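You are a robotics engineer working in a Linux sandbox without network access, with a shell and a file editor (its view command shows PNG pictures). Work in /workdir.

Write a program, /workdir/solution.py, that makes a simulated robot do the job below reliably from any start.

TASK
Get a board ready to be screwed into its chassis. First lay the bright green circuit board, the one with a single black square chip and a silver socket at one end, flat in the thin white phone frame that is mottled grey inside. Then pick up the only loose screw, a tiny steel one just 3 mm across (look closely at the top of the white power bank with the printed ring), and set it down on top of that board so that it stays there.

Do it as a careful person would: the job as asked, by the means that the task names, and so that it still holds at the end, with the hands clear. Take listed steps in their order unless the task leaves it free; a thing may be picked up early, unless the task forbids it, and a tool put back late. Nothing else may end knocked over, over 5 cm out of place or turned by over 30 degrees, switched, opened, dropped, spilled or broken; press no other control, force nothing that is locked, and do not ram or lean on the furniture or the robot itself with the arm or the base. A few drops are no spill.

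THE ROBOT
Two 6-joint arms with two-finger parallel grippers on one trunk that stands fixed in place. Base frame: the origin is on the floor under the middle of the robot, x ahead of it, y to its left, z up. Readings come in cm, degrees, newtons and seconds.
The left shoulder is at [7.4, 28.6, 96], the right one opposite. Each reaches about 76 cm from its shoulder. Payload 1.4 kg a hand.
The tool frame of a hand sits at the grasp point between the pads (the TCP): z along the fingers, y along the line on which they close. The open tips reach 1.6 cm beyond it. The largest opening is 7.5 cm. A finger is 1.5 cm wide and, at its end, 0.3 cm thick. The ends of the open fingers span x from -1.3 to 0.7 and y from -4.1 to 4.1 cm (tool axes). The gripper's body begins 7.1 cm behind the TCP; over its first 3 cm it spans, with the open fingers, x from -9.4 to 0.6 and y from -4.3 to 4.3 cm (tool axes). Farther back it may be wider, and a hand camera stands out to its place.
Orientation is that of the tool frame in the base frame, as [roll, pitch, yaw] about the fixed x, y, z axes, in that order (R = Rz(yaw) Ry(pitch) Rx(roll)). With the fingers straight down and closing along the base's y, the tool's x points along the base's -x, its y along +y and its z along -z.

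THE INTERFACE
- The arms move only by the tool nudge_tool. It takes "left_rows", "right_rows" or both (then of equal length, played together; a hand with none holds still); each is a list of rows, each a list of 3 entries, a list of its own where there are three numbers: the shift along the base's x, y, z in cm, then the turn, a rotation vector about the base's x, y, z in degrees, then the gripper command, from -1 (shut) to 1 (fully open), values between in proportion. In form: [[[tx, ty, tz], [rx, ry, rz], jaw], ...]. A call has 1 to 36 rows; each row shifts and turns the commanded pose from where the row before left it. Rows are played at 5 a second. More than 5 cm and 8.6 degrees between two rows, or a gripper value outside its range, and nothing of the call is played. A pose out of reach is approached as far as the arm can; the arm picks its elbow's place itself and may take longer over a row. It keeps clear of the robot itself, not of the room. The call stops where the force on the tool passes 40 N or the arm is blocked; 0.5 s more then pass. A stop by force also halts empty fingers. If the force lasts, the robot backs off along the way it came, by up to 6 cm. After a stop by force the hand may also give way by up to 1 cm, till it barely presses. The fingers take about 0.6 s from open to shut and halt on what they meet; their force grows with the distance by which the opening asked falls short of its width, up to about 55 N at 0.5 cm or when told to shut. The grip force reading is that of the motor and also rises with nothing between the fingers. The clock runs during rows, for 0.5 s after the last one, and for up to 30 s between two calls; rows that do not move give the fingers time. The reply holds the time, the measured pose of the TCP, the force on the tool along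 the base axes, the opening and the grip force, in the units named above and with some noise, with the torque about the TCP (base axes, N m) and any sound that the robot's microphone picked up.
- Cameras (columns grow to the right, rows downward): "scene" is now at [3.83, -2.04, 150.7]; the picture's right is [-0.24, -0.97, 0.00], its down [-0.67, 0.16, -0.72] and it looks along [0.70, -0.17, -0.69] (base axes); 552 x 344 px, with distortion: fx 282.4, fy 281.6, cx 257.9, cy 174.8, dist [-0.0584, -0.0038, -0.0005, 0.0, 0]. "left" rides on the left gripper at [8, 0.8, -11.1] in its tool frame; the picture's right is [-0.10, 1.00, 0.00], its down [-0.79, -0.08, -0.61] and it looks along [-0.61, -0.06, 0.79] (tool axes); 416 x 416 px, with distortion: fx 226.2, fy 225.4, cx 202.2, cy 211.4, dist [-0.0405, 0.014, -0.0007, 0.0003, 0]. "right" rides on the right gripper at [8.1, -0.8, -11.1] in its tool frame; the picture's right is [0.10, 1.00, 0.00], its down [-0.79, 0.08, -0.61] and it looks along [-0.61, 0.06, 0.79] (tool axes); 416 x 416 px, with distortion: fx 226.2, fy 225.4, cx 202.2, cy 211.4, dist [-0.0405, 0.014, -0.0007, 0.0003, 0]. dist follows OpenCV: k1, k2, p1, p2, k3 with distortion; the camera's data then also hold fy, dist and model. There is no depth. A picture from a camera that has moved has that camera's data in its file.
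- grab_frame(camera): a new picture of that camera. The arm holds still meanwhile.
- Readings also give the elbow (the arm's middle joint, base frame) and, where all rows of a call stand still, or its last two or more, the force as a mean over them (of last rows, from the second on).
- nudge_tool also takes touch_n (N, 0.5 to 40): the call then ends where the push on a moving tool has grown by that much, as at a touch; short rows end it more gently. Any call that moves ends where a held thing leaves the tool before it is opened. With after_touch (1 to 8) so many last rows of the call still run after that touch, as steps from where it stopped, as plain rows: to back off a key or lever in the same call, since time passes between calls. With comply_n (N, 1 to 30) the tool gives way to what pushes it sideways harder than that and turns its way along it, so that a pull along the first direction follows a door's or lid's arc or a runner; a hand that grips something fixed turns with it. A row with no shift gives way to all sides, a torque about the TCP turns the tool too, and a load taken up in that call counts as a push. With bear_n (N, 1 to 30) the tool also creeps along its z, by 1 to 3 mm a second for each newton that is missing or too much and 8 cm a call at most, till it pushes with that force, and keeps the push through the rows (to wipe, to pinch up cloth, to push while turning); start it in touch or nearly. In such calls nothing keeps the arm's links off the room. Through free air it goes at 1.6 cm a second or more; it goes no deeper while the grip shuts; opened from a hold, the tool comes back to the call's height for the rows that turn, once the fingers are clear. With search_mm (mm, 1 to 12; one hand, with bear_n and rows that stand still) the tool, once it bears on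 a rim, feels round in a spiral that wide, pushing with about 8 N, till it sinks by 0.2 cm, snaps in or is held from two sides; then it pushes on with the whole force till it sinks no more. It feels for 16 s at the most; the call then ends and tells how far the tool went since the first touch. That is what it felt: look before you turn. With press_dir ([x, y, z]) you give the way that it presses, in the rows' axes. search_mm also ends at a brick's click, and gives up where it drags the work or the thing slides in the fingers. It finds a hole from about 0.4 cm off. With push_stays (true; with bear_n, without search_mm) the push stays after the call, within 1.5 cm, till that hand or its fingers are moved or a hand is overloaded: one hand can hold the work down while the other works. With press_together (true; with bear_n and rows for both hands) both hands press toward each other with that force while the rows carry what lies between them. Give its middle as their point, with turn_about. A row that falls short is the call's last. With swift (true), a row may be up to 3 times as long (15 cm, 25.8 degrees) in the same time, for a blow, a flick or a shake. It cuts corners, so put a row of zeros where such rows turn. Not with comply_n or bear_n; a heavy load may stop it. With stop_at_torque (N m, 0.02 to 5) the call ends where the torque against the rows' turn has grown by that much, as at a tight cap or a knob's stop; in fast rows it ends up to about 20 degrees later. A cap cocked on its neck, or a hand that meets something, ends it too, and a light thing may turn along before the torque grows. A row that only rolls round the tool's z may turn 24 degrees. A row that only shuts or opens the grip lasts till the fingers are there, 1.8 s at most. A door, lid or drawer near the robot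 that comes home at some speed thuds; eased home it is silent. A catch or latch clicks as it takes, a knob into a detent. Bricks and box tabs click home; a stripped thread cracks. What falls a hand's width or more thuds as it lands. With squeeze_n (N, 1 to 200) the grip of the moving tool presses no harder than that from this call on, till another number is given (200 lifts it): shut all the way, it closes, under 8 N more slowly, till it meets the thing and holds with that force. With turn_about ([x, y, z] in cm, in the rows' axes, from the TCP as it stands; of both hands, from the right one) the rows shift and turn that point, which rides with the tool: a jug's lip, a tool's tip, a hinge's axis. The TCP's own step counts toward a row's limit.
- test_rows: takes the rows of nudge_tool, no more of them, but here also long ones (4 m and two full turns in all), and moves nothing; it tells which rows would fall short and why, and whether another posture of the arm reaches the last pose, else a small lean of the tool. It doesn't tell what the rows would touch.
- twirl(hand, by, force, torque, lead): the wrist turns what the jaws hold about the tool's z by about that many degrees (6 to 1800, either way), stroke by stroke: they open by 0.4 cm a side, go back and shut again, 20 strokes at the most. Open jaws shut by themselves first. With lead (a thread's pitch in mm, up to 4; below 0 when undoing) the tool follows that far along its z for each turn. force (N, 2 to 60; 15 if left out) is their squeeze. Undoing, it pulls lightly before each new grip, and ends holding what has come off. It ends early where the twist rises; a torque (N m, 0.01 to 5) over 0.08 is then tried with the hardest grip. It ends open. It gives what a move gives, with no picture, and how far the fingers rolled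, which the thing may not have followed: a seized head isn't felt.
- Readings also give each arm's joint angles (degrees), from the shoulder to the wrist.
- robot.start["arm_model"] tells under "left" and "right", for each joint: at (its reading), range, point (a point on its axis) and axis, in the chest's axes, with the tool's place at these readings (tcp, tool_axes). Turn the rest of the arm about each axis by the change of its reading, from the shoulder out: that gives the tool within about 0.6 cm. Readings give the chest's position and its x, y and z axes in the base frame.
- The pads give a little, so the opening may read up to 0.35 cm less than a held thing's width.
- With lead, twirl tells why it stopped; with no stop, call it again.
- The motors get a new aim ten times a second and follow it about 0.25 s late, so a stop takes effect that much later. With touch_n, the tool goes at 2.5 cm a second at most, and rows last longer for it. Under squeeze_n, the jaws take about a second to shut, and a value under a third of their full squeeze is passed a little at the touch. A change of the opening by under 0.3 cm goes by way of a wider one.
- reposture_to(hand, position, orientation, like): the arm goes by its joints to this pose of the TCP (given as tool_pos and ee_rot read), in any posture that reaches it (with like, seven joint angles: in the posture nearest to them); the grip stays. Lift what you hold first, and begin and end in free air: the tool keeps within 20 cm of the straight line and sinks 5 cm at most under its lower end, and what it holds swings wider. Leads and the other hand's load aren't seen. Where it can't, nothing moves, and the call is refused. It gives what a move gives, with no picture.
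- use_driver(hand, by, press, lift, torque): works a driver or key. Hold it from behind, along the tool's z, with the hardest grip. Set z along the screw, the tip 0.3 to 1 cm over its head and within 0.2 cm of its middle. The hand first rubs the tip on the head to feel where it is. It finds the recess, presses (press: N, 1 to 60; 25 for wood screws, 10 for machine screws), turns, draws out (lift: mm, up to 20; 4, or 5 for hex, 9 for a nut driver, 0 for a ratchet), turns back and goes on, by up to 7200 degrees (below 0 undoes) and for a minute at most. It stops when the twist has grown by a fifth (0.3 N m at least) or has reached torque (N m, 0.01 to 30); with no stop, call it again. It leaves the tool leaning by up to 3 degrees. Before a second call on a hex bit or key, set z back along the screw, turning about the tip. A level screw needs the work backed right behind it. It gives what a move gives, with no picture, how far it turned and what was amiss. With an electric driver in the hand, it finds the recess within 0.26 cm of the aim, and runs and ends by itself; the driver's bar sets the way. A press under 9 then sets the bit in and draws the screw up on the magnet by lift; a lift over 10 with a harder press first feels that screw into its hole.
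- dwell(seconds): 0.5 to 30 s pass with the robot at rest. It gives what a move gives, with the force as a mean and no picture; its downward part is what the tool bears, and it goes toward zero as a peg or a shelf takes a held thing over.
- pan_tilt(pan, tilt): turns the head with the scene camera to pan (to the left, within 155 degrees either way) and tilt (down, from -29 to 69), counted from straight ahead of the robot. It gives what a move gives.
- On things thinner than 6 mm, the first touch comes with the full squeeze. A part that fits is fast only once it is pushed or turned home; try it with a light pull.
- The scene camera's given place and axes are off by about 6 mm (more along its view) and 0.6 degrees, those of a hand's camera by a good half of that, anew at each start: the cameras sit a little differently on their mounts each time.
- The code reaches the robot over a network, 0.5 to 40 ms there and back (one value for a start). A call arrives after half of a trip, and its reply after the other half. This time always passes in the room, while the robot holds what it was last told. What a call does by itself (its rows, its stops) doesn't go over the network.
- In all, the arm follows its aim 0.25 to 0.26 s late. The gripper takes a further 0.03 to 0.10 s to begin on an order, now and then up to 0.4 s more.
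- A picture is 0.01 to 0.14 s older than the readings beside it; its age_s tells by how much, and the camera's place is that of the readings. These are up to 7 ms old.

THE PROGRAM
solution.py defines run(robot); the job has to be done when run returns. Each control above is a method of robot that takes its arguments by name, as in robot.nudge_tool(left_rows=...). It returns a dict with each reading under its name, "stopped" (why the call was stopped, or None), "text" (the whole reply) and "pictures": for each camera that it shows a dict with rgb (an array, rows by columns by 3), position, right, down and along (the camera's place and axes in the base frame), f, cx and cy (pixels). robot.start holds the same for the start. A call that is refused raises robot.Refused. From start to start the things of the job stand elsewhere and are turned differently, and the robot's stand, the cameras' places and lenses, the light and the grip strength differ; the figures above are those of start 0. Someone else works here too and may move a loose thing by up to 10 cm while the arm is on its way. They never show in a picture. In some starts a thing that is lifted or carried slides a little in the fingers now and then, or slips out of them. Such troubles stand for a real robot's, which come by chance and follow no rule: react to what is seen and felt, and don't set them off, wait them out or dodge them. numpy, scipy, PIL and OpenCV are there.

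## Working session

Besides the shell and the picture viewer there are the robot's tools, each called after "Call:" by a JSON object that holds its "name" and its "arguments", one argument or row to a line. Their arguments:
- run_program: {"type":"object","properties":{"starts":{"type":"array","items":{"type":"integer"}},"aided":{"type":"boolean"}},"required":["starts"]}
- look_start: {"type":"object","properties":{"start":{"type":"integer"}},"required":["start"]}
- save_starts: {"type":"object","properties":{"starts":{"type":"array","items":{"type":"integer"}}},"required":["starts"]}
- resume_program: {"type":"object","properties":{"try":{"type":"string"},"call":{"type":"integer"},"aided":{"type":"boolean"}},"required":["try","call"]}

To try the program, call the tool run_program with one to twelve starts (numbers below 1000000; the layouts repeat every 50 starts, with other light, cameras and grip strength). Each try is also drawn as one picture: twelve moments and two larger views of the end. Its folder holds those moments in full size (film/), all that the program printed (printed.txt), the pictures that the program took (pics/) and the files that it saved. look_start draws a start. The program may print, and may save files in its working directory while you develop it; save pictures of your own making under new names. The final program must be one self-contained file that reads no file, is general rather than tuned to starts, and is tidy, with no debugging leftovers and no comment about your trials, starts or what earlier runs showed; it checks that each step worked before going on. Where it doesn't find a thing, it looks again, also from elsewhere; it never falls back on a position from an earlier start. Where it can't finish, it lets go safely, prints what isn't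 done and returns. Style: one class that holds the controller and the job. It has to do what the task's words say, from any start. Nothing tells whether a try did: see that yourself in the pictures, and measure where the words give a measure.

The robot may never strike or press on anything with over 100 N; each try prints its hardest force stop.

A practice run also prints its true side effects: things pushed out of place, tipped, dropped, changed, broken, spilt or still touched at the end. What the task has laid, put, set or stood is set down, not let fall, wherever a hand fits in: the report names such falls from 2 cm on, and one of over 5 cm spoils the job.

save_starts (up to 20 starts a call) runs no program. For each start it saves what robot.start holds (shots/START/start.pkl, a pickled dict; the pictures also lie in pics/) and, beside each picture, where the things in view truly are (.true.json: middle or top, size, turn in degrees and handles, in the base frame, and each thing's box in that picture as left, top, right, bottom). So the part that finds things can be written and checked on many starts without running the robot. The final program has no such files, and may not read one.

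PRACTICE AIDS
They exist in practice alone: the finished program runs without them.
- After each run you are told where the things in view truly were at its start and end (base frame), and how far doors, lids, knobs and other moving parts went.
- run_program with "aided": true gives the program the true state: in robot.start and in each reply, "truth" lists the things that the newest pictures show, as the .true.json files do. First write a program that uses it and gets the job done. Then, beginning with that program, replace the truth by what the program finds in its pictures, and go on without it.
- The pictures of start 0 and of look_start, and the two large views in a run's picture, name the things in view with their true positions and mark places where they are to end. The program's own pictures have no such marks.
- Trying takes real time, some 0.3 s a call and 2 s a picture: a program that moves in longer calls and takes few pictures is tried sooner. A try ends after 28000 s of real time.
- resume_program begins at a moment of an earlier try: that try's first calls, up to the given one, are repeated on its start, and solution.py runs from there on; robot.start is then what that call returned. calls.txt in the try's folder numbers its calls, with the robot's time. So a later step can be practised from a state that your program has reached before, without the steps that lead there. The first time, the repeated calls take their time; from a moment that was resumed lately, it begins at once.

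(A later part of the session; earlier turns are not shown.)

```bash
cd /workdir && for d in runs/03[0-3]_*; do echo -n "$(basename $d | sed 's/_start/\//'): "; grep "specks board" $d/out.txt | head -4 | sed 's/@\[[^]]*\]//g; s/ *specks board //' | tr '\n' '|'; echo; done | grep '|'
```

```text
031/0: 15.5 2.8 2.5|
031/11: 10.7 2.2 0.7|
031/16: 18.7 2.8 0.9|
031/2: 14.6 2.4 1.6|
031/21: 20.4 2.9 2.1|
031/22: 19.8 1.2 0.9|
031/35: 20.7 1.1 1.1|
031/4: 12.4 3.4 1.9|
031/7: 12.2 3.2 2.4|
032/15: 1.1 0.8 0.7|16.3 1.9 1.8|
033/12: 16.5 3.2 1.4|
033/13: 16.7 4.9 1.3|
033/19: 17.3 3.9 3.0|
033/24: 17.7 3.1 1.5|
033/25: 18.7 1.5 0.9|
033/27: 19.3 1.5 1.3|
033/28: 18.1 2.4 1.6|
033/29: 3.0 2.0 1.8|2.8 2.3 1.9|2.8 2.5 2.2|2.8 2.6 2.6|
033/32: 15.7 4.6 1.4|
033/6: 16.4 3.2 2.6|
033/9: 17.6 2.6 0.7|
```

```bash
cd /workdir; ls; wc -l src/*.py; cat build.sh; cat tools/ed.py
```

```text
__pycache__
build.sh
pics
runs
shots
solution.py
src
src_old1
src_old2
src_old3
src_old4
src_old5
start0
tools
view
  135 src/a_head.py
  268 src/b_kin.py
  194 src/c_vis.py
  100 src/d_find.py
   75 src/dev.py
  149 src/e_board.py
  257 src/f_screw.py
   46 src/g_job.py
 1224 total
#!/bin/bash
cd /workdir; cat src/[a-g]_*.py "$@" > solution.py; python3 -m py_compile solution.py
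def sub(p,old,new,n=1):
    s=open(p).read(); assert s.count(old)>=1,(p,old); open(p,'w').write(s.replace(old,new) if n==0 else s.replace(old,new,n))
def cut(p,a,b,new):
    s=open(p).read(); i=s.index(a); j=s.index(b,i) if b else len(s); open(p,'w').write(s[:i]+new+s[j:])
A,B,C,D,E,F,G=['/workdir/src/'+n for n in ('a_head.py','b_kin.py','c_vis.py','d_find.py','e_board.py','f_screw.py','g_job.py')]
DEV='/workdir/src/dev.py'
```

```bash
cd /workdir; cat src/a_head.py src/b_kin.py src/c_vis.py
```

```text
"""Lay the green board in the phone frame, then set the loose screw down on the board.

Lengths are in cm and angles in degrees. A pose is a 4 x 4 matrix in the base frame, and the
pose of a hand is taken midway between the ends of its fingers. The arms' readings are off by
some degrees, so every close look at a thing that lies flat also tells how the hand truly stands.
"""
import itertools
from contextlib import suppress
from types import SimpleNamespace

import cv2
import numpy as np
from scipy.ndimage import map_coordinates, median_filter
from scipy.optimize import least_squares
from scipy.spatial.transform import Rotation

HANDS = ("left", "right")
JOINTS = [0, 1, 3, 4, 5, 6]
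BENCH_HEIGHT = 76.0
TIP_BEYOND_TCP = 1.6
WIDEST_OPENING = 7.5
PAD_GIVE = 0.04
FULL_SQUEEZE = 200
TIP_CORNERS = np.array([[0.6, 0, 0], [-0.46, 0, 0]])
POISE_HEIGHT = 1.2
CARRY_HEIGHT = 79.6
STEEPEST_LEAN = 47
CELL = 0.05

BOARD = SimpleNamespace(name="board", length=9.0, width=6.0, height=0.16, corner=0.4)
SOCKET = SimpleNamespace(foot=(3.8, 0, 0.16), length=1.35, width=1.0)
CHIP = (-2.6, 0, 0.25)
FRAME = SimpleNamespace(name="frame", length=14.9, width=7.3, height=0.6, corner=1.4)
BANK = SimpleNamespace(name="power bank", length=19.0, width=8.0, height=1.8, corner=1.4)
BUTTON_CORNERS = np.array([[-8.1, -2.5, 1.8], [8.1, 2.5, 1.8]])
# The fingers let go of the screw by a hair only: on opening wider they would drag the board along.
SCREW = SimpleNamespace(name="screw", width=0.3, height=0.3, squeeze=8, opening=3.0, parting=0.7)
# Spots on the board for the screw, each with a cost; the plain field before the socket is best.
SCREW_SPOTS = {(2, 0): 0, (2.1, 1.2): 1, (2.1, -1.2): 1, (0, 0): 2, (-0.3, 1.4): 3, (-0.3, -1.4): 3, (-2.6, 0): 5}

# Outline of a finger as its own hand's camera sees it; y counts from the finger's pad.
FINGER = np.array([
    [-3.41, 0.0, -4.19], [-2.24, 0.0, -2.30], [-1.13, 0.0, -0.80], [-0.46, 0.0, -0.15],
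    [0.64, 0.0, -0.16], [0.5, 0.35, 0.0], [0.5, 0.53, -1.02], [0.5, 0.82, -2.64],
    [0.5, 1.64, -4.62], [0.5, 2.36, -6.35]])


def pose(position=(0, 0, 0), turn=(0, 0, 0)):
    """The pose with this position and rotation vector."""
    matrix = np.eye(4)
    matrix[:3, :3] = cv2.Rodrigues(np.radians(np.asarray(turn, float)))[0]
    matrix[:3, 3] = position
    return matrix


def turn_of(matrix):
    return Rotation.from_matrix(matrix[:3, :3]).as_rotvec(degrees=True)


def yaw_of(matrix):
    return np.degrees(np.arctan2(matrix[1, 0], matrix[0, 0]))


def wrap(angle, period=360):
    return (angle + period / 2) % period - period / 2


def inverse(matrix):
    return np.linalg.inv(matrix)


def apply(matrix, points):
    return np.asarray(points, float) @ matrix[:3, :3].T + matrix[:3, 3]


def about(point, turn):
    """The motion that turns everything about this point."""
    return pose(point, turn) @ pose(-np.asarray(point, float))


def raised(matrix, height):
    return pose((0, 0, height)) @ matrix


def hand_pose(point, yaw=0.0, lean=0.0):
    """Fingers down on the point with the camera facing along yaw; lean swings the wrist back."""
    return pose(point, (0, 0, yaw)) @ pose(turn=(0, 180 - lean, 0))


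def resting_pose(point, yaw, lean):
    """Like hand_pose, but resting at the point's height, with the part of the pads that comes lowest around it."""
    hand = hand_pose(point, yaw, lean) @ pose((-0.11 - lean / 130, 0, 0))
    return raised(hand, point[2] - apply(hand, TIP_CORNERS)[:, 2].min())


def distance_outside(thing, place, points):
    """How far points lie outside a thing's outline, seen from above; negative inside it."""
    beyond = np.abs(apply(inverse(place), points)[..., :2]) - [thing.length / 2, thing.width / 2] + thing.corner
    return np.linalg.norm(beyond.clip(0), axis=-1) + beyond.max(-1).clip(max=0) - thing.corner


def blur(image, sigma):
    return cv2.GaussianBlur(image.astype(np.float32), (0, 0), sigma / CELL)


def grow(image, radius):
    disc = cv2.getStructuringElement(cv2.MORPH_ELLIPSE, (2 * round(radius / CELL) + 1,) * 2)
    return cv2.dilate(image.astype(np.float32), disc).astype(image.dtype)


def around(image, radius):
    """The highest value on a circle round each cell."""
    cells = round(radius / CELL)
    circle = cv2.circle(np.zeros((2 * cells + 3,) * 2, np.uint8), (cells + 1, cells + 1), cells, 1, 2)
    return cv2.dilate(image.astype(np.float32), circle)


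def other_hand(hand):
    return HANDS[1 - HANDS.index(hand)]


def require(condition, trouble):
    if not condition:
        raise RuntimeError(trouble)


class Job:
    def __init__(self, robot):
        self.robot = robot
        self.state = robot.start
        self.arms = {hand: self.describe_arm(hand) for hand in HANDS}
        self.places, self.doubted_places = {}, []
        self.board_view = self.bare_view = None
        self.screw, self.support, self.misses = None, None, []

    # ------------------------------------------------------------------ kinematics

    def describe_arm(self, hand):
        start = self.robot.start
        model = start["arm_model"][hand]
        chest = np.array(start["chest position"])
        axes = np.array(model["axis"])[JOINTS]
        tool = pose(chest + model["tcp"], turn_of(np.array(model["tool_axes"]).T))
        return SimpleNamespace(
            at=np.array(model["at"])[JOINTS], range=np.array(model["range"])[JOINTS],
            points=np.array(model["point"])[JOINTS] + chest,
            axes=axes / np.linalg.norm(axes, axis=1, keepdims=True),
            tip=tool @ pose((0, 0, TIP_BEYOND_TCP)), aim=self.reading(hand), jaw=1.0,
            mount=inverse(self.reading(hand)) @ self.camera_pose(start["pictures"][hand]),
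            mount_shift=np.zeros(3), errors=[], load=None, taken_at=None, shut_opening=0.0, shut_force=0.0)

    def reading(self, hand):
        turn = Rotation.from_euler("xyz", self.state[hand + "_ee_rot"], degrees=True)
        tool = pose(self.state[hand + "_tool_pos"], turn.as_rotvec(degrees=True))
        return tool @ pose((0, 0, TIP_BEYOND_TCP))

    def error_near(self, hand, point):
        """The tilt and the height that the hand's readings lack there, going by the looks taken nearest."""
        samples = [(1e-9, np.zeros(4))] + [(1 / (np.linalg.norm(place - point) ** 4 + 50), error)
                                           for place, error in self.arms[hand].errors]
        return sum(weight * error for weight, error in samples) / sum(weight for weight, _ in samples)

    def as_true(self, hand, read):
        error = self.error_near(hand, read[:3, 3])
        return raised(about(read[:3, 3], error[:3]) @ read, error[3])

    def as_read(self, hand, true):
        error = self.error_near(hand, true[:3, 3])
        return raised(about(true[:3, 3], -error[:3]) @ true, -error[3])

    def where(self, hand):
        return self.as_true(hand, self.reading(hand))

    def forward(self, hand, angles):
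        """The hand's pose at these joint angles, and its Jacobian."""
        arm = self.arms[hand]
        chain, axes, points = np.eye(4), [], []
        for axis, point, change in zip(arm.axes, arm.points, angles - arm.at):
            axes.append(chain[:3, :3] @ axis)
            points.append(apply(chain, point))
            chain = chain @ about(point, axis * change)
        tip = chain @ arm.tip
        return tip, np.vstack([np.cross(axes, tip[:3, 3] - np.array(points)).T, np.array(axes).T])

    def solve(self, hand, target, margin=1.0):
        """Joint angles for a pose that keep a margin from the stops and from a straight elbow."""
        arm = self.arms[hand]
        low, high = arm.range[:, 0] + margin, arm.range[:, 1] - margin
        low[2] = 18 + 3 * margin
        offset = target[:2, 3] - arm.points[0, :2]
        bearing = np.degrees(np.arctan2(offset[1], offset[0]))
        roll = wrap(np.degrees(np.arctan2(-target[0, 1], target[1, 1])) - bearing)
        angles = np.array([bearing * arm.axes[0, 2], 45, 75, 50, 90, -roll * arm.axes[0, 2]])
        weight = np.array([1, 1, 1, 20, 20, 20.0])
        previous = np.inf
        for step in range(40):
            angles = np.clip(angles, low, high)
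            tip, jacobian = self.forward(hand, angles)
            error = weight * np.r_[target[:3, 3] - tip[:3, 3], np.radians(turn_of(target @ inverse(tip)))]
            size = np.linalg.norm(error)
            if size < 0.01:
                return angles
            if step > 5 and size > 0.95 * previous:
                break
            previous, jacobian = size, jacobian * weight[:, None]
            change = np.degrees(np.linalg.solve(jacobian.T @ jacobian + 0.3 * np.eye(6), jacobian.T @ error))
            angles = angles + change * min(1, 30 / np.abs(change).max())
        return None

    def reaches(self, hand, target, margin=4.0):
        return self.solve(hand, self.as_read(hand, target), margin) is not None

    def bearing(self, hand, point):
        offset = point - self.arms[hand].points[0]
        return np.degrees(np.arctan2(offset[1], offset[0]))

    def stretch(self, hand, point):
        return np.linalg.norm((point - self.arms[hand].points[0])[:2])

    def nearer_hand(self, point):
        return min(HANDS, key=lambda hand: self.stretch(hand, point))

    def swung(self, hand, start, height):
        """The pose after a turn of the shoulder alone that lifts the hand by this height."""
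        angles = self.solve(hand, start, 0)
        twist = self.forward(hand, self.joint_angles(hand) if angles is None else angles)[1][:, 1]
        twist = twist * height / twist[2]
        return pose(twist[:3]) @ about(start[:3, 3], np.degrees(twist[3:])) @ start

    def above(self, hand, target, height):
        """A pose this far over the target; close to it, one that keeps the elbow as it will be down there."""
        if height > 3 and self.reaches(hand, raised(target, height)):
            return raised(target, height)
        return self.as_true(hand, self.swung(hand, self.as_read(hand, target), height))

    # ------------------------------------------------------------------ motion

    def play(self, hand, path, speed=15.0, rest=1, **options):
        """Lead the hand's aim through these poses (as read), at most at this speed in cm/s."""
        arm = self.arms[hand]
        rows = []
        for target in path:
            shift = (target - arm.aim) @ [0, 0, -TIP_BEYOND_TCP, 1]
            turn = turn_of(target @ inverse(arm.aim))
            count = int(np.ceil(max(5 * np.linalg.norm(shift) / speed, np.linalg.norm(turn) / 8, 1e-6)))
            rows += [[(shift[:3] / count).tolist(), (turn / count).tolist(), arm.jaw]] * count
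            arm.aim = target
        rows += [[[0, 0, 0], [0, 0, 0], arm.jaw]] * rest
        told = ""
        for first in range(0, len(rows), 36):
            self.state = self.robot.nudge_tool(**{hand + "_rows": rows[first:first + 36]}, **options)
            told += self.state["text"]
            if self.state["stopped"]:
                break
        if "left the tool" in told:
            arm.load = None
        if self.state["stopped"] or "now the measured" in told:
            arm.aim = self.reading(hand)
        elif "out of reach" in told:
            self.reset_aim(hand)
        require(not self.state["stopped"], f"the {hand} hand stopped: {self.state['stopped']}")

    def reset_aim(self, hand):
        """After a move that fell short, make the hand aim where it is."""
        here = self.reading(hand)
        self.state = self.robot.reposture_to(hand=hand, position=self.state[hand + "_tool_pos"],
                                             orientation=self.state[hand + "_ee_rot"],
                                             like=self.state[hand + "_joint angles"])
        self.arms[hand].aim = here

    def set_jaw(self, hand, opening, **options):
        self.arms[hand].jaw = 2 * opening / WIDEST_OPENING - 1
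        self.play(hand, [], rest=3, **options)

    def joint_angles(self, hand):
        return np.array(self.state[hand + "_joint angles"])[JOINTS]

    def travel(self, hand, target):
        """Go to a pose in free air by way of the joints, not under the straight line, nor over it with a load."""
        arm = self.arms[hand]
        goal = self.as_read(hand, target)
        end = self.solve(hand, goal)
        require(end is not None, f"the {hand} hand can't reach its goal")
        begin, height = self.joint_angles(hand), arm.aim[2, 3]
        count = int(np.abs(end - begin).max() / 5) + 1
        path = []
        for share in np.arange(1, count) / count:
            waypoint = self.forward(hand, begin + share * (end - begin))[0]
            lack = height + share * (goal[2, 3] - height) - waypoint[2, 3]
            path.append(raised(waypoint, lack if arm.load else max(0, lack)))
        self.play(hand, path + [goal], speed=9 if arm.load else 18, rest=3)
        require(np.linalg.norm((goal - self.reading(hand))[:3, 3]) < 3.5, f"the {hand} hand fell short of its goal")

    def approach(self, hand, target, heights, sight):
        """Come down over a target by stages; at each, sight() tells anew where it is, till it stays put."""
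        heights = list(heights)
        for _ in range(len(heights) + 5):
            expected = self.as_read(hand, target)
            self.travel(hand, self.above(hand, target, heights[0]))
            target = sight()
            if np.linalg.norm((self.as_read(hand, target) - expected)[:3, 3]) < 0.3 * heights[0]:
                heights.pop(0)
            if not heights:
                return target
        require(False, f"the {hand} hand's target doesn't stay put")

    def is_over(self, hand, target, tolerance):
        """Whether the hand is within tolerance of a target, along and across its fingers."""
        miss = (self.where(hand) - target)[:2, 3]
        across = target[:2, 1] / np.linalg.norm(target[:2, 1])
        return abs(miss @ [across[1], -across[0]]) < tolerance[0] and abs(miss @ across) < tolerance[1]

    def land(self, hand, target, tolerance, depth, sight=None):
        """Bring the hand down on a surface, again till it rests on the target, which sight() may put right."""
        drift = np.zeros(3)
        for _ in range(6):
            aim = pose(-drift) @ self.as_read(hand, target)
            self.poise(hand, aim, max(min(tolerance) / 2, 0.1))
            self.touch_down(hand, aim[2, 3] - depth)
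            target = sight() if sight else target
            if self.is_over(hand, target, tolerance):
                return target
            drift += 0.7 * ((self.reading(hand) - aim)[:3, 3] * [1, 1, 0] - drift)
            self.lift(hand, POISE_HEIGHT)
        require(False, f"the {hand} hand doesn't come down where it should")

    def poise(self, hand, goal, tolerance):
        """Settle a shoulder's turn above the goal; a fading wiggle frees the joints from their friction."""
        aim = self.swung(hand, goal, POISE_HEIGHT)
        for _ in range(4):
            angles = self.solve(hand, aim, 0)
            require(angles is not None, f"the {hand} hand can't reach down there")
            wiggle = [angles + np.array([0.5, 0, -1.1, 0.7, 0.6, 0.7]) * (-1) ** k * (1 - k / 8) for k in range(8)]
            self.play(hand, [aim] * 3 + [self.forward(hand, each)[0] for each in wiggle] + [aim], speed=6)
            here = self.reading(hand)
            landing = self.swung(hand, here, goal[2, 3] - here[2, 3])
            shift, turn = (goal - landing)[:3, 3], turn_of(goal @ inverse(landing))
            if np.linalg.norm(shift) < tolerance and np.linalg.norm(turn) < 5 * tolerance:
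                return
            aim = pose(0.7 * shift) @ about(aim[:3, 3], 0.7 * turn) @ aim

    def touch_down(self, hand, floor):
        """Lower the hand by the shoulder till it reads this height or trails its aim more than friction explains."""
        arm = self.arms[hand]
        step = POISE_HEIGHT
        for _ in range(20):
            self.play(hand, [self.swung(hand, arm.aim, -step)], speed=2.5)
            here = self.reading(hand)
            lever = np.linalg.norm(here[:2, 3] - arm.points[0, :2])
            if here[2, 3] < floor:
                return
            if here[2, 3] - arm.aim[2, 3] > lever * np.radians(1.5):
                self.play(hand, [self.swung(hand, here, -lever * np.radians(0.6))])
                return
            step = np.clip(here[2, 3] - floor, 0.2, 0.35)
        require(False, f"the {hand} hand found no surface under it")

    def lift(self, hand, height):
        self.play(hand, [self.swung(hand, self.reading(hand), height + 0.7)], speed=4)

    def rise(self, hand, height=CARRY_HEIGHT):
        lack = height - self.where(hand)[2, 3]
        if lack > 0.5:
            self.lift(hand, lack)

    def grasp(self, hand, thing):
        """Shut the fingers on the thing between them and lift it."""
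        arm = self.arms[hand]
        with suppress(RuntimeError):
            self.set_jaw(hand, 0, squeeze_n=thing.squeeze)
            if self.gripped_width(hand) < PAD_GIVE:
                self.set_jaw(hand, 0, squeeze_n=FULL_SQUEEZE)
        arm.load, arm.taken_at = thing, self.where(hand)
        if self.state["stopped"] or not self.holds(hand):
            self.release(hand)
            require(False, f"the fingers missed the {thing.name}")
        self.rise(hand)

    def gripped_width(self, hand):
        return self.state[hand + "_opening"] - self.arms[hand].shut_opening

    def holds(self, hand):
        """Whether the load is still there; one so thin that it sinks into the pads shows in the force alone."""
        arm, width, force = self.arms[hand], self.gripped_width(hand), self.state[hand + "_finger_force"]
        return (arm.load is not None and 0.93 * arm.load.width - 0.38 < width < arm.load.width + 0.4
                and force > (1.5 if width >= PAD_GIVE else arm.shut_force + 4))

    def release(self, hand):
        arm = self.arms[hand]
        self.set_jaw(hand, arm.load.parting)
        arm.load = None
        self.lift(hand, 3)

    def park(self, hand):
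        require(not self.holds(hand), f"the {hand} hand still holds something")
        if self.arms[hand].jaw < 1:
            self.rise(hand)
            self.set_jaw(hand, WIDEST_OPENING)
        target = hand_pose((27, 40 if hand == "left" else -42, 93))
        if np.linalg.norm((target - self.where(hand))[:3, 3]) > 4:
            self.rise(hand, BENCH_HEIGHT + 7)
            self.travel(hand, target)

    # ------------------------------------------------------------------ pictures

    @staticmethod
    def camera_pose(picture):
        axes = np.array([picture["right"], picture["down"], picture["along"]]).T
        return pose(picture["position"], turn_of(axes))

    @staticmethod
    def project(view, points):
        local = apply(inverse(view.camera), points)
        x, y = (local[..., i] / np.maximum(local[..., 2], 1e-3) for i in (0, 1))
        x, y = np.clip(x, -1.6, 1.6), np.clip(y, -1.6, 1.6)
        lens, r2 = view.lens, x * x + y * y
        k1, k2, p1, p2, k3 = lens["dist"]
        radial = 1 + r2 * (k1 + r2 * (k2 + r2 * k3))
        return np.stack([lens["cx"] + lens["f"] * (x * radial + 2 * p1 * x * y + p2 * (r2 + 2 * x * x)),
                         lens["cy"] + lens["fy"] * (y * radial + p1 * (r2 + 2 * y * y) + 2 * p2 * x * y)], -1)

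    @staticmethod
    def sample(image, pixels, mode="constant"):
        return map_coordinates(image, [pixels[..., 1], pixels[..., 0]], order=1, mode=mode)

    def view_of(self, camera, picture):
        """A picture with its camera's true pose and the pixels that the hand itself leaves free."""
        rgb = picture["rgb"].astype(np.float32)
        view = SimpleNamespace(name=camera, lens=picture, rgb=rgb, camera=self.camera_pose(picture),
                               free=np.ones(rgb.shape[:2], np.float32))
        view.pivot = view.camera[:3, 3]
        smooth = cv2.GaussianBlur(rgb, (0, 0), 0.8)
        view.green = np.clip((smooth[..., 1] - smooth[..., ::2].max(-1)) / (0.12 * smooth[..., 1] + 3), 0, 1)
        view.brown = cv2.dilate((smooth[..., 0] - smooth[..., 2]) / (smooth[..., 0] + 15), np.ones((3, 3)))
        if camera in HANDS:
            arm = self.arms[camera]
            view.hand = self.as_true(camera, view.camera @ inverse(arm.mount))
            view.camera = view.hand @ pose(arm.mount_shift) @ arm.mount
            view.pivot = view.hand[:3, 3]
            for finger in self.finger_outlines(camera):
                self.hide(view, apply(view.hand, finger), 2)
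            rack = [[0.6, y, z] for z, ys in ((-6.3, (-7, 0, 7)), (-11, (7, 0, -7))) for y in ys]
            self.hide(view, apply(view.hand, rack), 2)
        return view

    def look(self, camera):
        return self.view_of(camera, self.robot.grab_frame(camera=camera)["pictures"][camera])

    def hide(self, view, polygon, margin):
        pixels = [np.round(self.project(view, polygon)).astype(np.int32)]
        cv2.fillPoly(view.free, pixels, 0)
        cv2.polylines(view.free, pixels, True, 0, 2 * margin + 1)

    def finger_outlines(self, hand):
        finger = FINGER + [0, self.state[hand + "_opening"] / 2, 0]
        return finger, finger * [1, -1, 1]

    def find_edges(self, view, points, directions, strength, reach):
        """Across each point of an outline, the subpixel place where strength(profile) peaks."""
        pixels = self.project(view, points)
        along = self.project(view, points + 0.01 * directions) - pixels
        normals = along[:, ::-1] * [1, -1] / (np.linalg.norm(along, axis=1, keepdims=True) + 1e-12)
        steps = np.arange(-reach - 1, reach + 1.01, 0.25)
        lines = pixels[:, None] + normals[:, None] * steps[:, None]
        profile = np.stack([self.sample(view.rgb[..., i], lines) for i in range(3)], -1)
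        jump = strength(profile[:, :-8], profile[:, 8:], np.stack([lines[:, :-8], lines[:, 8:]]))
        steps = steps[4:-4]
        peak = jump.max(1)
        weight = np.clip(jump - peak[:, None] / 2, 0, None) * (np.abs(steps - steps[jump.argmax(1), None]) < 2.5)
        offsets = (weight * steps).sum(1) / (weight.sum(1) + 1e-9)
        return pixels + normals * offsets[:, None], normals, peak

    def calibrate_mount(self, hand, picture):
        """Find how the camera sits on the hand from where it sees the open fingers."""
        arm = self.arms[hand]
        points, directions = [], []
        for finger in self.finger_outlines(hand):
            for a, b in zip(finger[:-1], finger[1:]):
                for share in np.arange(0.1, 1, 0.2):
                    points.append(a + share * (b - a))
                    directions.append(b - a)
        points, directions = np.array(points), np.array(directions)
        view = SimpleNamespace(lens=picture, rgb=cv2.GaussianBlur(picture["rgb"].astype(np.float32), (0, 0), 0.7))

        def contrast(inner, outer, _):
            change = inner - outer
            return np.hypot(change.mean(-1), 2.5 * (change[..., 0] - change[..., 2]))

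        def misses(shift):
            view.camera = pose(shift) @ arm.mount
            return ((self.project(view, points) - edges) * normals).sum(1)[peak > 14]

        best = np.inf
        for across in ((0, 0, 0), (0.4, 0, 0.3), (-0.4, 0, -0.3), (0, 0.4, 0), (0, -0.4, 0)):
            shift = np.array(across, float)
            for reach in (8, 5, 3, 3):
                view.camera = pose(shift) @ arm.mount
                edges, normals, peak = self.find_edges(view, points, directions, contrast, reach)
                shift = least_squares(lambda s: np.r_[misses(s), s], shift, loss="cauchy", f_scale=0.5).x
            cost = -np.exp(-misses(shift) ** 2).sum()
            if cost < best:
                best, arm.mount_shift = cost, shift

    @staticmethod
    def rim_of(thing, height=0.0):
        corners = np.array([[1, 1], [-1, 1], [-1, -1], [1, -1]]) * [thing.length / 2, thing.width / 2]
        return np.c_[corners, np.full(4, height)]

    def fit_outline(self, view, thing, guess, slack=(2.0, 0.5), reaches=(8, 4, 2, 2)):
        """Fit a thing's pose to its outline; slack is how far its tilt and height may differ from the guess."""
        corners = self.rim_of(thing)
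        points, directions = [], []
        for a, b in zip(corners, np.roll(corners, -1, 0)):
            length = np.linalg.norm(b - a)
            for distance in np.linspace(thing.corner, length - thing.corner, 24):
                points.append(a + (b - a) * distance / length)
                directions.append((b - a) / length)
        points, directions = np.array(points), np.array(directions)
        inside = self.project(view, apply(guess, 0.6 * points + [0, 0, thing.height]))
        green = np.median(self.sample(view.rgb[..., 1], inside, "nearest"))
        tint = np.percentile(self.sample(view.brown, inside, "nearest"), 35)

        def step_out(outer, inner, lines):
            if thing is BOARD:
                jump = (inner - outer) @ [-1, 1, 0] / (0.07 * green + 3)
            else:
                wood = np.percentile(outer[..., 0], 20, axis=1, keepdims=True)
                jump = (inner - outer) @ [-0.6, 0, 1] / (0.1 * wood + 2)
                jump = jump * (self.sample(view.brown, 1.5 * lines[0] - 0.5 * lines[1]) > tint + 0.09)
                white = inner.min(-1)
                rim = (white - outer.min(-1)) / 10 * (white / white.max(1, keepdims=True).clip(1)) ** 5
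                jump = np.where(faces_camera[:, None] & (reach < 9), rim, jump)
            return np.where((self.sample(view.free, lines) > 0.99).all(0), jump, 0)

        def moved(change):
            return pose(change[3:]) @ about(view.pivot, change[:3]) @ guess

        def misses(change):
            return ((self.project(view, apply(moved(change), points)) - edges) * normals).sum(1)

        change = np.zeros(6)
        for reach in reaches:
            eye = apply(inverse(moved(change)), view.camera[:3, 3])
            faces_camera = np.cross(eye - points, directions)[:, 2] > 0
            points[:, 2] = np.where(faces_camera & (thing is BOARD), 0, thing.height)
            edges, normals, peak = self.find_edges(view, apply(moved(change), points),
                                                   directions @ moved(change)[:3, :3].T, step_out, reach)
            found = peak > 1
            if found.sum() < 12:
                return None
            prior = 0.8 / np.array([slack[0], slack[0], 60, 30, 30, slack[1]])
            fit = least_squares(lambda c: np.r_[misses(c)[found], c * prior], change,
                                loss="soft_l1" if reach > 2 else "cauchy", f_scale=0.5)
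            change = fit.x
        pixels = self.project(view, apply(moved(change), points))
        visible = self.sample(cv2.erode(view.free, np.ones((5, 5))), pixels) > 0.99
        if thing is not BOARD:
            visible &= self.sample(view.green, pixels) < 0.9
        good = found & visible & (np.abs(misses(change)) < 1.0)
        return SimpleNamespace(pose=moved(change), support=good.sum() / max(visible.sum(), 1), seen=good.mean(),
                               sides=good.reshape(4, -1).sum(1), edges=edges[good],
                               strain=np.abs(change[[0, 1, 5]] / [slack[0], slack[0], slack[1]]).max())

    def guess_places(self, view, thing, centre, radius, base, count=4):
        """The likeliest poses of a thing, from a picture redrawn as seen from straight above."""
        cell = 0.35
        steps = np.arange(-radius - thing.length / 2, radius + thing.length / 2, cell)
        x, y = np.meshgrid(centre[0] + steps, centre[1] + steps)
        pixels = self.project(view, np.stack([x, y, np.full_like(x, base + thing.height / 2)], -1))
        known = self.sample(view.free, pixels) > 0.99
        if known.sum() < 100:
            return []
        rgb = np.stack([self.sample(view.rgb[..., i], pixels) for i in range(3)], -1)
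        alike = self.sample(view.green, pixels)
        if thing is not BOARD:
            wood = np.percentile(rgb[..., 2][known], 35)
            pale = np.clip((rgb.min(-1) / (wood + 1) - 1.25) / 0.6, 0, 1)
            alike = np.maximum(pale, alike) if thing is FRAME else pale
        evidence = np.where(known, alike - 0.5, 0).astype(np.float32)
        span = np.arange(-int(thing.length * 0.6 / cell) - 3, int(thing.length * 0.6 / cell) + 4) * cell
        u, v = np.meshgrid(span, span)
        yaws, scores = np.arange(0, 180, 6), []
        for yaw in np.radians(yaws):
            outside = np.maximum(np.abs(u * np.cos(yaw) + v * np.sin(yaw)) - thing.length / 2,
                                 np.abs(v * np.cos(yaw) - u * np.sin(yaw)) - thing.width / 2)
            inner, ring = outside < -0.2, (outside > 0.3) & (outside < 1.5)
            kernel = (inner / inner.sum() - ring / ring.sum()).astype(np.float32)
            scores.append(cv2.filter2D(evidence, -1, kernel, borderType=cv2.BORDER_CONSTANT))
        score, yaw = np.max(scores, 0), yaws[np.argmax(scores, 0)]
        score[np.hypot(x - centre[0], y - centre[1]) > radius] = 0
        guesses = []
        while len(guesses) < count and score.max() > 0.3:
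            best = np.unravel_index(score.argmax(), score.shape)
            guesses.append((score[best], pose((x[best], y[best], base), (0, 0, yaw[best]))))
            score[np.hypot(x - x[best], y - y[best]) < 4] = 0
        return guesses
```

```bash
cd /workdir; cat src/d_find.py src/e_board.py
```

```text
    # ------------------------------------------------------------------ finding things

    def survey(self):
        """With both hands out of the way, note where the head camera sees the three things."""
        for hand in HANDS:
            self.park(hand)
        self.places.pop(BOARD.name, None)
        for pan, tilt in ((-4, 54), (-25, 60), (18, 60), (-4, 42)):
            self.state = self.robot.pan_tilt(pan=pan, tilt=tilt)
            view = self.look("scene")
            for thing in (BANK, FRAME, BOARD):
                ranked = []
                for score, guess in self.guess_places(view, thing, (52, -4), 42, BENCH_HEIGHT):
                    view.pivot = guess[:3, 3]
                    fit = self.fit_outline(view, thing, guess, (0.3, 0.3), (3, 2, 2))
                    if score > 0.6 and fit and fit.support > 0.78 and (fit.strain < 15 or thing is BOARD):
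                        ranked.append((score + fit.support - fit.strain / 200, guess[:3, 3], yaw_of(fit.pose)))
                if ranked:
                    _, position, yaw = max(ranked, key=lambda entry: entry[0])
                    self.places[thing.name] = pose(position, (0, 0, yaw))
                    if thing is BOARD:
                        self.places[BOARD.name] = self.socket_ahead(view, self.places[BOARD.name])
                    if thing is BANK:
                        self.hide(view, apply(self.places[BANK.name], self.rim_of(BANK, 1.0)), 0)
            missing = [thing.name for thing in (BANK, FRAME, BOARD) if thing.name not in self.places]
            if not missing:
                return
        require(False, "not found on the bench: " + ", ".join(missing))

    def best_fit(self, view, thing, guess, slack, radius=13.0):
        """The best fit of a thing's outline at or around a guess, facing the same way, or None."""
        others = self.guess_places(view, thing, guess[:2, 3], radius, guess[2, 3], 2) if radius else []
        rival = FRAME if thing is BANK else BANK
        guesses = [guess] + [other for _, other in others
                             if distance_outside(rival, self.places[rival.name], other[:3, 3]) > 0]
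        fits = [self.fit_outline(view, thing, each, slack, reaches)
                for each in guesses for reaches in ((5, 3, 2, 2), (24, 14, 8, 5, 3, 2))]

        def credible(fit):
            if np.linalg.norm((fit.pose - guess)[:3, 3]) < 0.7 and fit.strain < 1.5:
                return fit.support > 0.5 and fit.seen > 0.2
            return fit.support > 0.75 and fit.seen > 0.3 and fit.strain < 4 and (fit.sides > 4).sum() >= 3

        fits = [fit for fit in fits if fit and credible(fit)]
        for fit in fits:
            fit.pose = fit.pose @ pose(turn=(0, 0, 180 * (fit.pose[:3, 0] @ guess[:3, 0] < 0)))
        return max(fits, key=lambda fit: fit.seen + fit.support - 0.03 * fit.strain, default=None)

    def spot(self, view, thing, radius=13.0):
        """Find a flat-lying thing in a hand's picture, and learn from it how the hand truly stands."""
        arm = self.arms[view.name]
        last = self.places[thing.name]
        known = any(np.linalg.norm(place - view.pivot) < 10 for place, _ in arm.errors)
        fit = self.best_fit(view, thing, raised(last, BENCH_HEIGHT - last[2, 3]),
                            (1.5, 0.5) if known else (4.0, 1.2), radius)
        require(fit, f"the {view.name} hand's camera doesn't find the {thing.name}")
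        tilt = np.degrees(np.cross(fit.pose[:3, 2], [0, 0, 1]))
        levelling = about(view.pivot, tilt)
        sag = BENCH_HEIGHT - (levelling @ fit.pose)[2, 3]
        levelling = raised(levelling, sag)
        error = self.error_near(view.name, view.pivot) + np.r_[tilt, sag]
        view.camera, view.hand = levelling @ view.camera, levelling @ view.hand
        view.pivot = view.hand[:3, 3]
        arm.errors = [entry for entry in arm.errors if np.linalg.norm(entry[0] - view.pivot) > 9]
        arm.errors.append((view.pivot, error))
        place = levelling @ fit.pose
        self.shift_thing(thing, pose(place[:3, 3], (0, 0, yaw_of(place))))
        return self.places[thing.name]

    def shift_thing(self, thing, place):
        """Note a thing's new place; what lies on it goes along."""
        last = self.places[thing.name]
        if thing is self.support:
            self.screw = apply(place @ inverse(last), self.screw)
        if thing is FRAME and distance_outside(FRAME, last, self.places[BOARD.name][:3, 3]) < 0:
            self.places[BOARD.name] = place @ inverse(last) @ self.places[BOARD.name]
        self.places[thing.name] = place

    def viewpoint(self, hand, point, yaw=None, least_lean=18):
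        """A pose within reach that has the point well in view, a little way ahead of the fingers."""
        bearing = self.bearing(hand, point)
        for facing in (bearing if yaw is None else yaw, bearing):
            for lean in range(least_lean, 52, 4):
                target = hand_pose(point, facing, lean) @ pose((-1.5, 0, -8))
                if self.reaches(hand, target, 7):
                    return target
        require(False, f"the {hand} hand can't get a view there")

    def inspect(self, hand, thing, yaw=None, least_lean=14):
        """Take a good look at a thing from above, moving again if it isn't where it was thought to be."""
        self.park(other_hand(hand))
        for turn in (0, 0, 25, -25):
            point = np.r_[self.places[thing.name][:2, 3], BENCH_HEIGHT + thing.height]
            facing = (self.bearing(hand, point) if yaw is None else yaw) + turn
            self.travel(hand, self.viewpoint(hand, point, facing, least_lean))
            view = self.look(hand)
            with suppress(RuntimeError):
                if np.linalg.norm(self.spot(view, thing)[:2, 3] - point[:2]) < 2.5:
                    return view
        require(False, f"the {hand} hand's camera doesn't find the {thing.name}")

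    # ------------------------------------------------------------------ the board

    def socket_ahead(self, view, board):
        """The board's pose, turned so that its x axis points from the black chip to the socket."""
        patch = np.array(CHIP) + list(itertools.product(np.linspace(-0.5, 0.5, 5), np.linspace(-0.5, 0.5, 5), [0]))
        return min([board, board @ pose(turn=(0, 0, 180))],
                   key=lambda end: np.median(self.sample(view.rgb[..., 1], self.project(view, apply(end, patch)))))

    def board_grips(self):
        """The ways to hold the board, by its long edges or by its socket, with the hand's pose in its axes."""
        def grip(hand, width, cost):
            cost += 0.3 * lean + 0.12 * max(0, lean - 30) ** 2
            return SimpleNamespace(name=BOARD.name, squeeze=15, pose=hand, width=width, parting=width + 1.4, cost=cost)

        for lean, yaw in itertools.product(range(6, 43, 6), (0, 180)):
            yield grip(resting_pose(SOCKET.foot, yaw + 90, lean), SOCKET.length, 0)
            yield grip(resting_pose(SOCKET.foot, yaw, lean), SOCKET.width, 12)
            for along in (0, -3):
                hand = pose(turn=(0, 0, yaw)) @ resting_pose((along, 0, 0), 0, lean)
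                tips = apply(self.places[BOARD.name] @ hand, [[0, -3.9, 0], [0, 3.9, 0]])
                if all(distance_outside(other, self.places[other.name], tips).min() > 1 for other in (FRAME, BANK)):
                    yield grip(hand, BOARD.width, abs(along))

    def seat(self, flip, along, roll=0, pitch=0):
        """The board's pose in the frame; if tilted, it stands on one edge there, ready to be laid down."""
        flat = self.places[FRAME.name] @ pose((0, 0, FRAME.height), (0, 0, flip)) @ pose((along, 0, 0))
        edge = (np.sign(pitch) * BOARD.length / 2, -np.sign(roll) * BOARD.width / 2, 0)
        return flat @ about(edge, (roll, pitch, 0))

    def strain(self, hand, target, margin):
        """How awkward a pose is: more so with a stretched elbow, infinitely when out of reach."""
        angles = self.solve(hand, self.as_read(hand, target), margin)
        if angles is None or -target[2, 2] < np.cos(np.radians(STEEPEST_LEAN)):
            return np.inf
        return 0.5 * max(0, 50 - angles[2])

    def easiest_seat(self, hand, grip, margin, worst=np.inf):
        """The cost and the terms of the flattest, most central seat that the hand reaches with this grip."""
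        tilts = {(roll, 0) for roll in range(-24, 25, 4)} | {(0, pitch) for pitch in range(-12, 13, 4)}
        options = sorted((abs(roll) + 1.3 * abs(pitch) + 3 * abs(along), flip, along, roll, pitch)
                         for flip in (0, 180) for along in (0, -1.2, 1.2) for roll, pitch in tilts)
        best = None
        for cost, *terms in options:
            if cost < worst:
                cost += self.strain(hand, self.seat(*terms) @ grip, margin)
                if cost < worst:
                    worst, best = cost, terms
        return worst, best

    def plan_board(self, hands):
        """Choose the hand and the grip that both pick the board up and lay it in the frame."""
        best, plan = 80, None
        for grip, hand in itertools.product(sorted(self.board_grips(), key=lambda grip: grip.cost), hands):
            if grip.cost < best:
                cost = grip.cost + self.strain(hand, self.places[BOARD.name] @ grip.pose, 4)
                rest, terms = self.easiest_seat(hand, grip.pose, 5, best - cost)
                if terms:
                    best, plan = cost + rest, (hand, grip)
        require(plan, "no grip both picks the board up and reaches the frame")
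        return plan

    def sight_board(self, view):
        """The loose board's pose; where it touches the frame, it need not lie level."""
        board = self.places[BOARD.name]
        points = list(itertools.product(np.linspace(-4.5, 4.5, 7), np.linspace(-3, 3, 5), [0]))
        if distance_outside(FRAME, self.places[FRAME.name], apply(board, points)).min() > 0.8:
            return self.spot(view, BOARD)
        fit = self.best_fit(view, BOARD, board, (6.0, 0.5))
        require(fit, f"the {view.name} hand's camera doesn't find the board at the frame")
        self.places[BOARD.name] = fit.pose
        return fit.pose

    def pick_board(self, hand, grip):
        """Close in on the board by sight till the fingers straddle the right spot, and lift it."""
        def sight():
            return self.sight_board(self.look(hand)) @ grip.pose

        self.set_jaw(hand, min(grip.width + 2.2, WIDEST_OPENING))
        target = self.approach(hand, self.places[BOARD.name] @ grip.pose, (7, 3), sight)
        self.land(hand, target, (0.7 if grip.width == BOARD.width else 0.35, 0.6), 0.5, sight)
        self.grasp(hand, grip)

    def held_board(self, view, grip):
        """The grip, put right for any slide that the camera sees; a droop evens out as the board is set down."""
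        fit = self.best_fit(view, BOARD, view.hand @ inverse(grip), (6.0, 0.4), 0)
        require(self.holds(view.name), "the board is no longer in the hand")
        seen = inverse(fit.pose) @ view.hand if fit else grip
        if seen[2, 3] < grip[2, 3] - 0.15:
            return grip
        return pose((seen - grip)[:3, 3]) @ about(grip[:3, 3], (0, 0, yaw_of(seen @ inverse(grip)))) @ grip

    def seating_pose(self, hand, grip):
        """The hand's pose that seats the board, and the pose in which the board then lies."""
        terms = self.easiest_seat(hand, grip, 3)[1]
        require(terms, "the frame is out of reach with this grip")
        return self.seat(*terms) @ grip, self.seat(*terms[:2])

    def sight_seat(self, hand, grip):
        """Look at the frame from where the hand will hold the board, which then hides it."""
        def sight():
            self.spot(self.look(hand), FRAME)
            return self.seating_pose(hand, grip)[0]

        self.approach(hand, self.seating_pose(hand, grip)[0], (7, 3), sight)
        self.lift(hand, 4)

    def confirm_frame(self, view):
        """Make sure that the frame is still under the board, unless it has turned up there after such a doubt."""
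        place = self.places[FRAME.name]
        fit = self.best_fit(view, FRAME, place, (1.5, 0.5), 0)
        witnesses = self.doubted_places + ([fit.pose] if fit else [])
        if all(np.linalg.norm((witness - place)[:2, 3]) > 2 for witness in witnesses):
            self.doubted_places.append(place)
            require(False, "the frame is no longer where it was")

    def place_board(self, hand, grip):
        """Carry the board over the frame, see how it sits in the fingers, set it down and let go."""
        self.travel(hand, self.above(hand, self.seating_pose(hand, grip)[0], 2.5))
        view = self.look(hand)
        self.confirm_frame(view)
        target, self.places[BOARD.name] = self.seating_pose(hand, self.held_board(view, grip))
        self.land(hand, target, (0.3, 0.3), 0.05)
        self.release(hand)

    def board_is_seated(self):
        """Whether the board lies flat on the frame's floor and within its outline."""
        centre = self.places[BOARD.name][:3, 3]
        if distance_outside(FRAME, self.places[FRAME.name], centre) > 0.5:
            return False
        view = self.inspect(self.bare_view.name if self.bare_view else self.nearer_hand(centre), FRAME)
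        board, eye = self.sight_board(view), view.camera[:3, 3]
        ray = board[:3, 3] - eye
        board[:3, 3] = eye + ray * (BENCH_HEIGHT + FRAME.height - eye[2]) / ray[2]
        self.board_view, view.board = view, board
        overhang = distance_outside(FRAME, self.places[FRAME.name], apply(board, self.rim_of(BOARD))).max()
        return overhang < 0.15 and board[2, 2] > np.cos(np.radians(4))

    def lay_board(self):
        self.survey()
        if not self.board_is_seated():
            hand = self.plan_board(HANDS)[0]
            self.inspect(hand, FRAME)
            grip = self.plan_board([hand])[1]
            self.sight_seat(hand, grip.pose)
            self.pick_board(hand, grip)
            self.place_board(hand, grip.pose)
            require(self.board_is_seated(), "the board doesn't lie flat within the frame")
```

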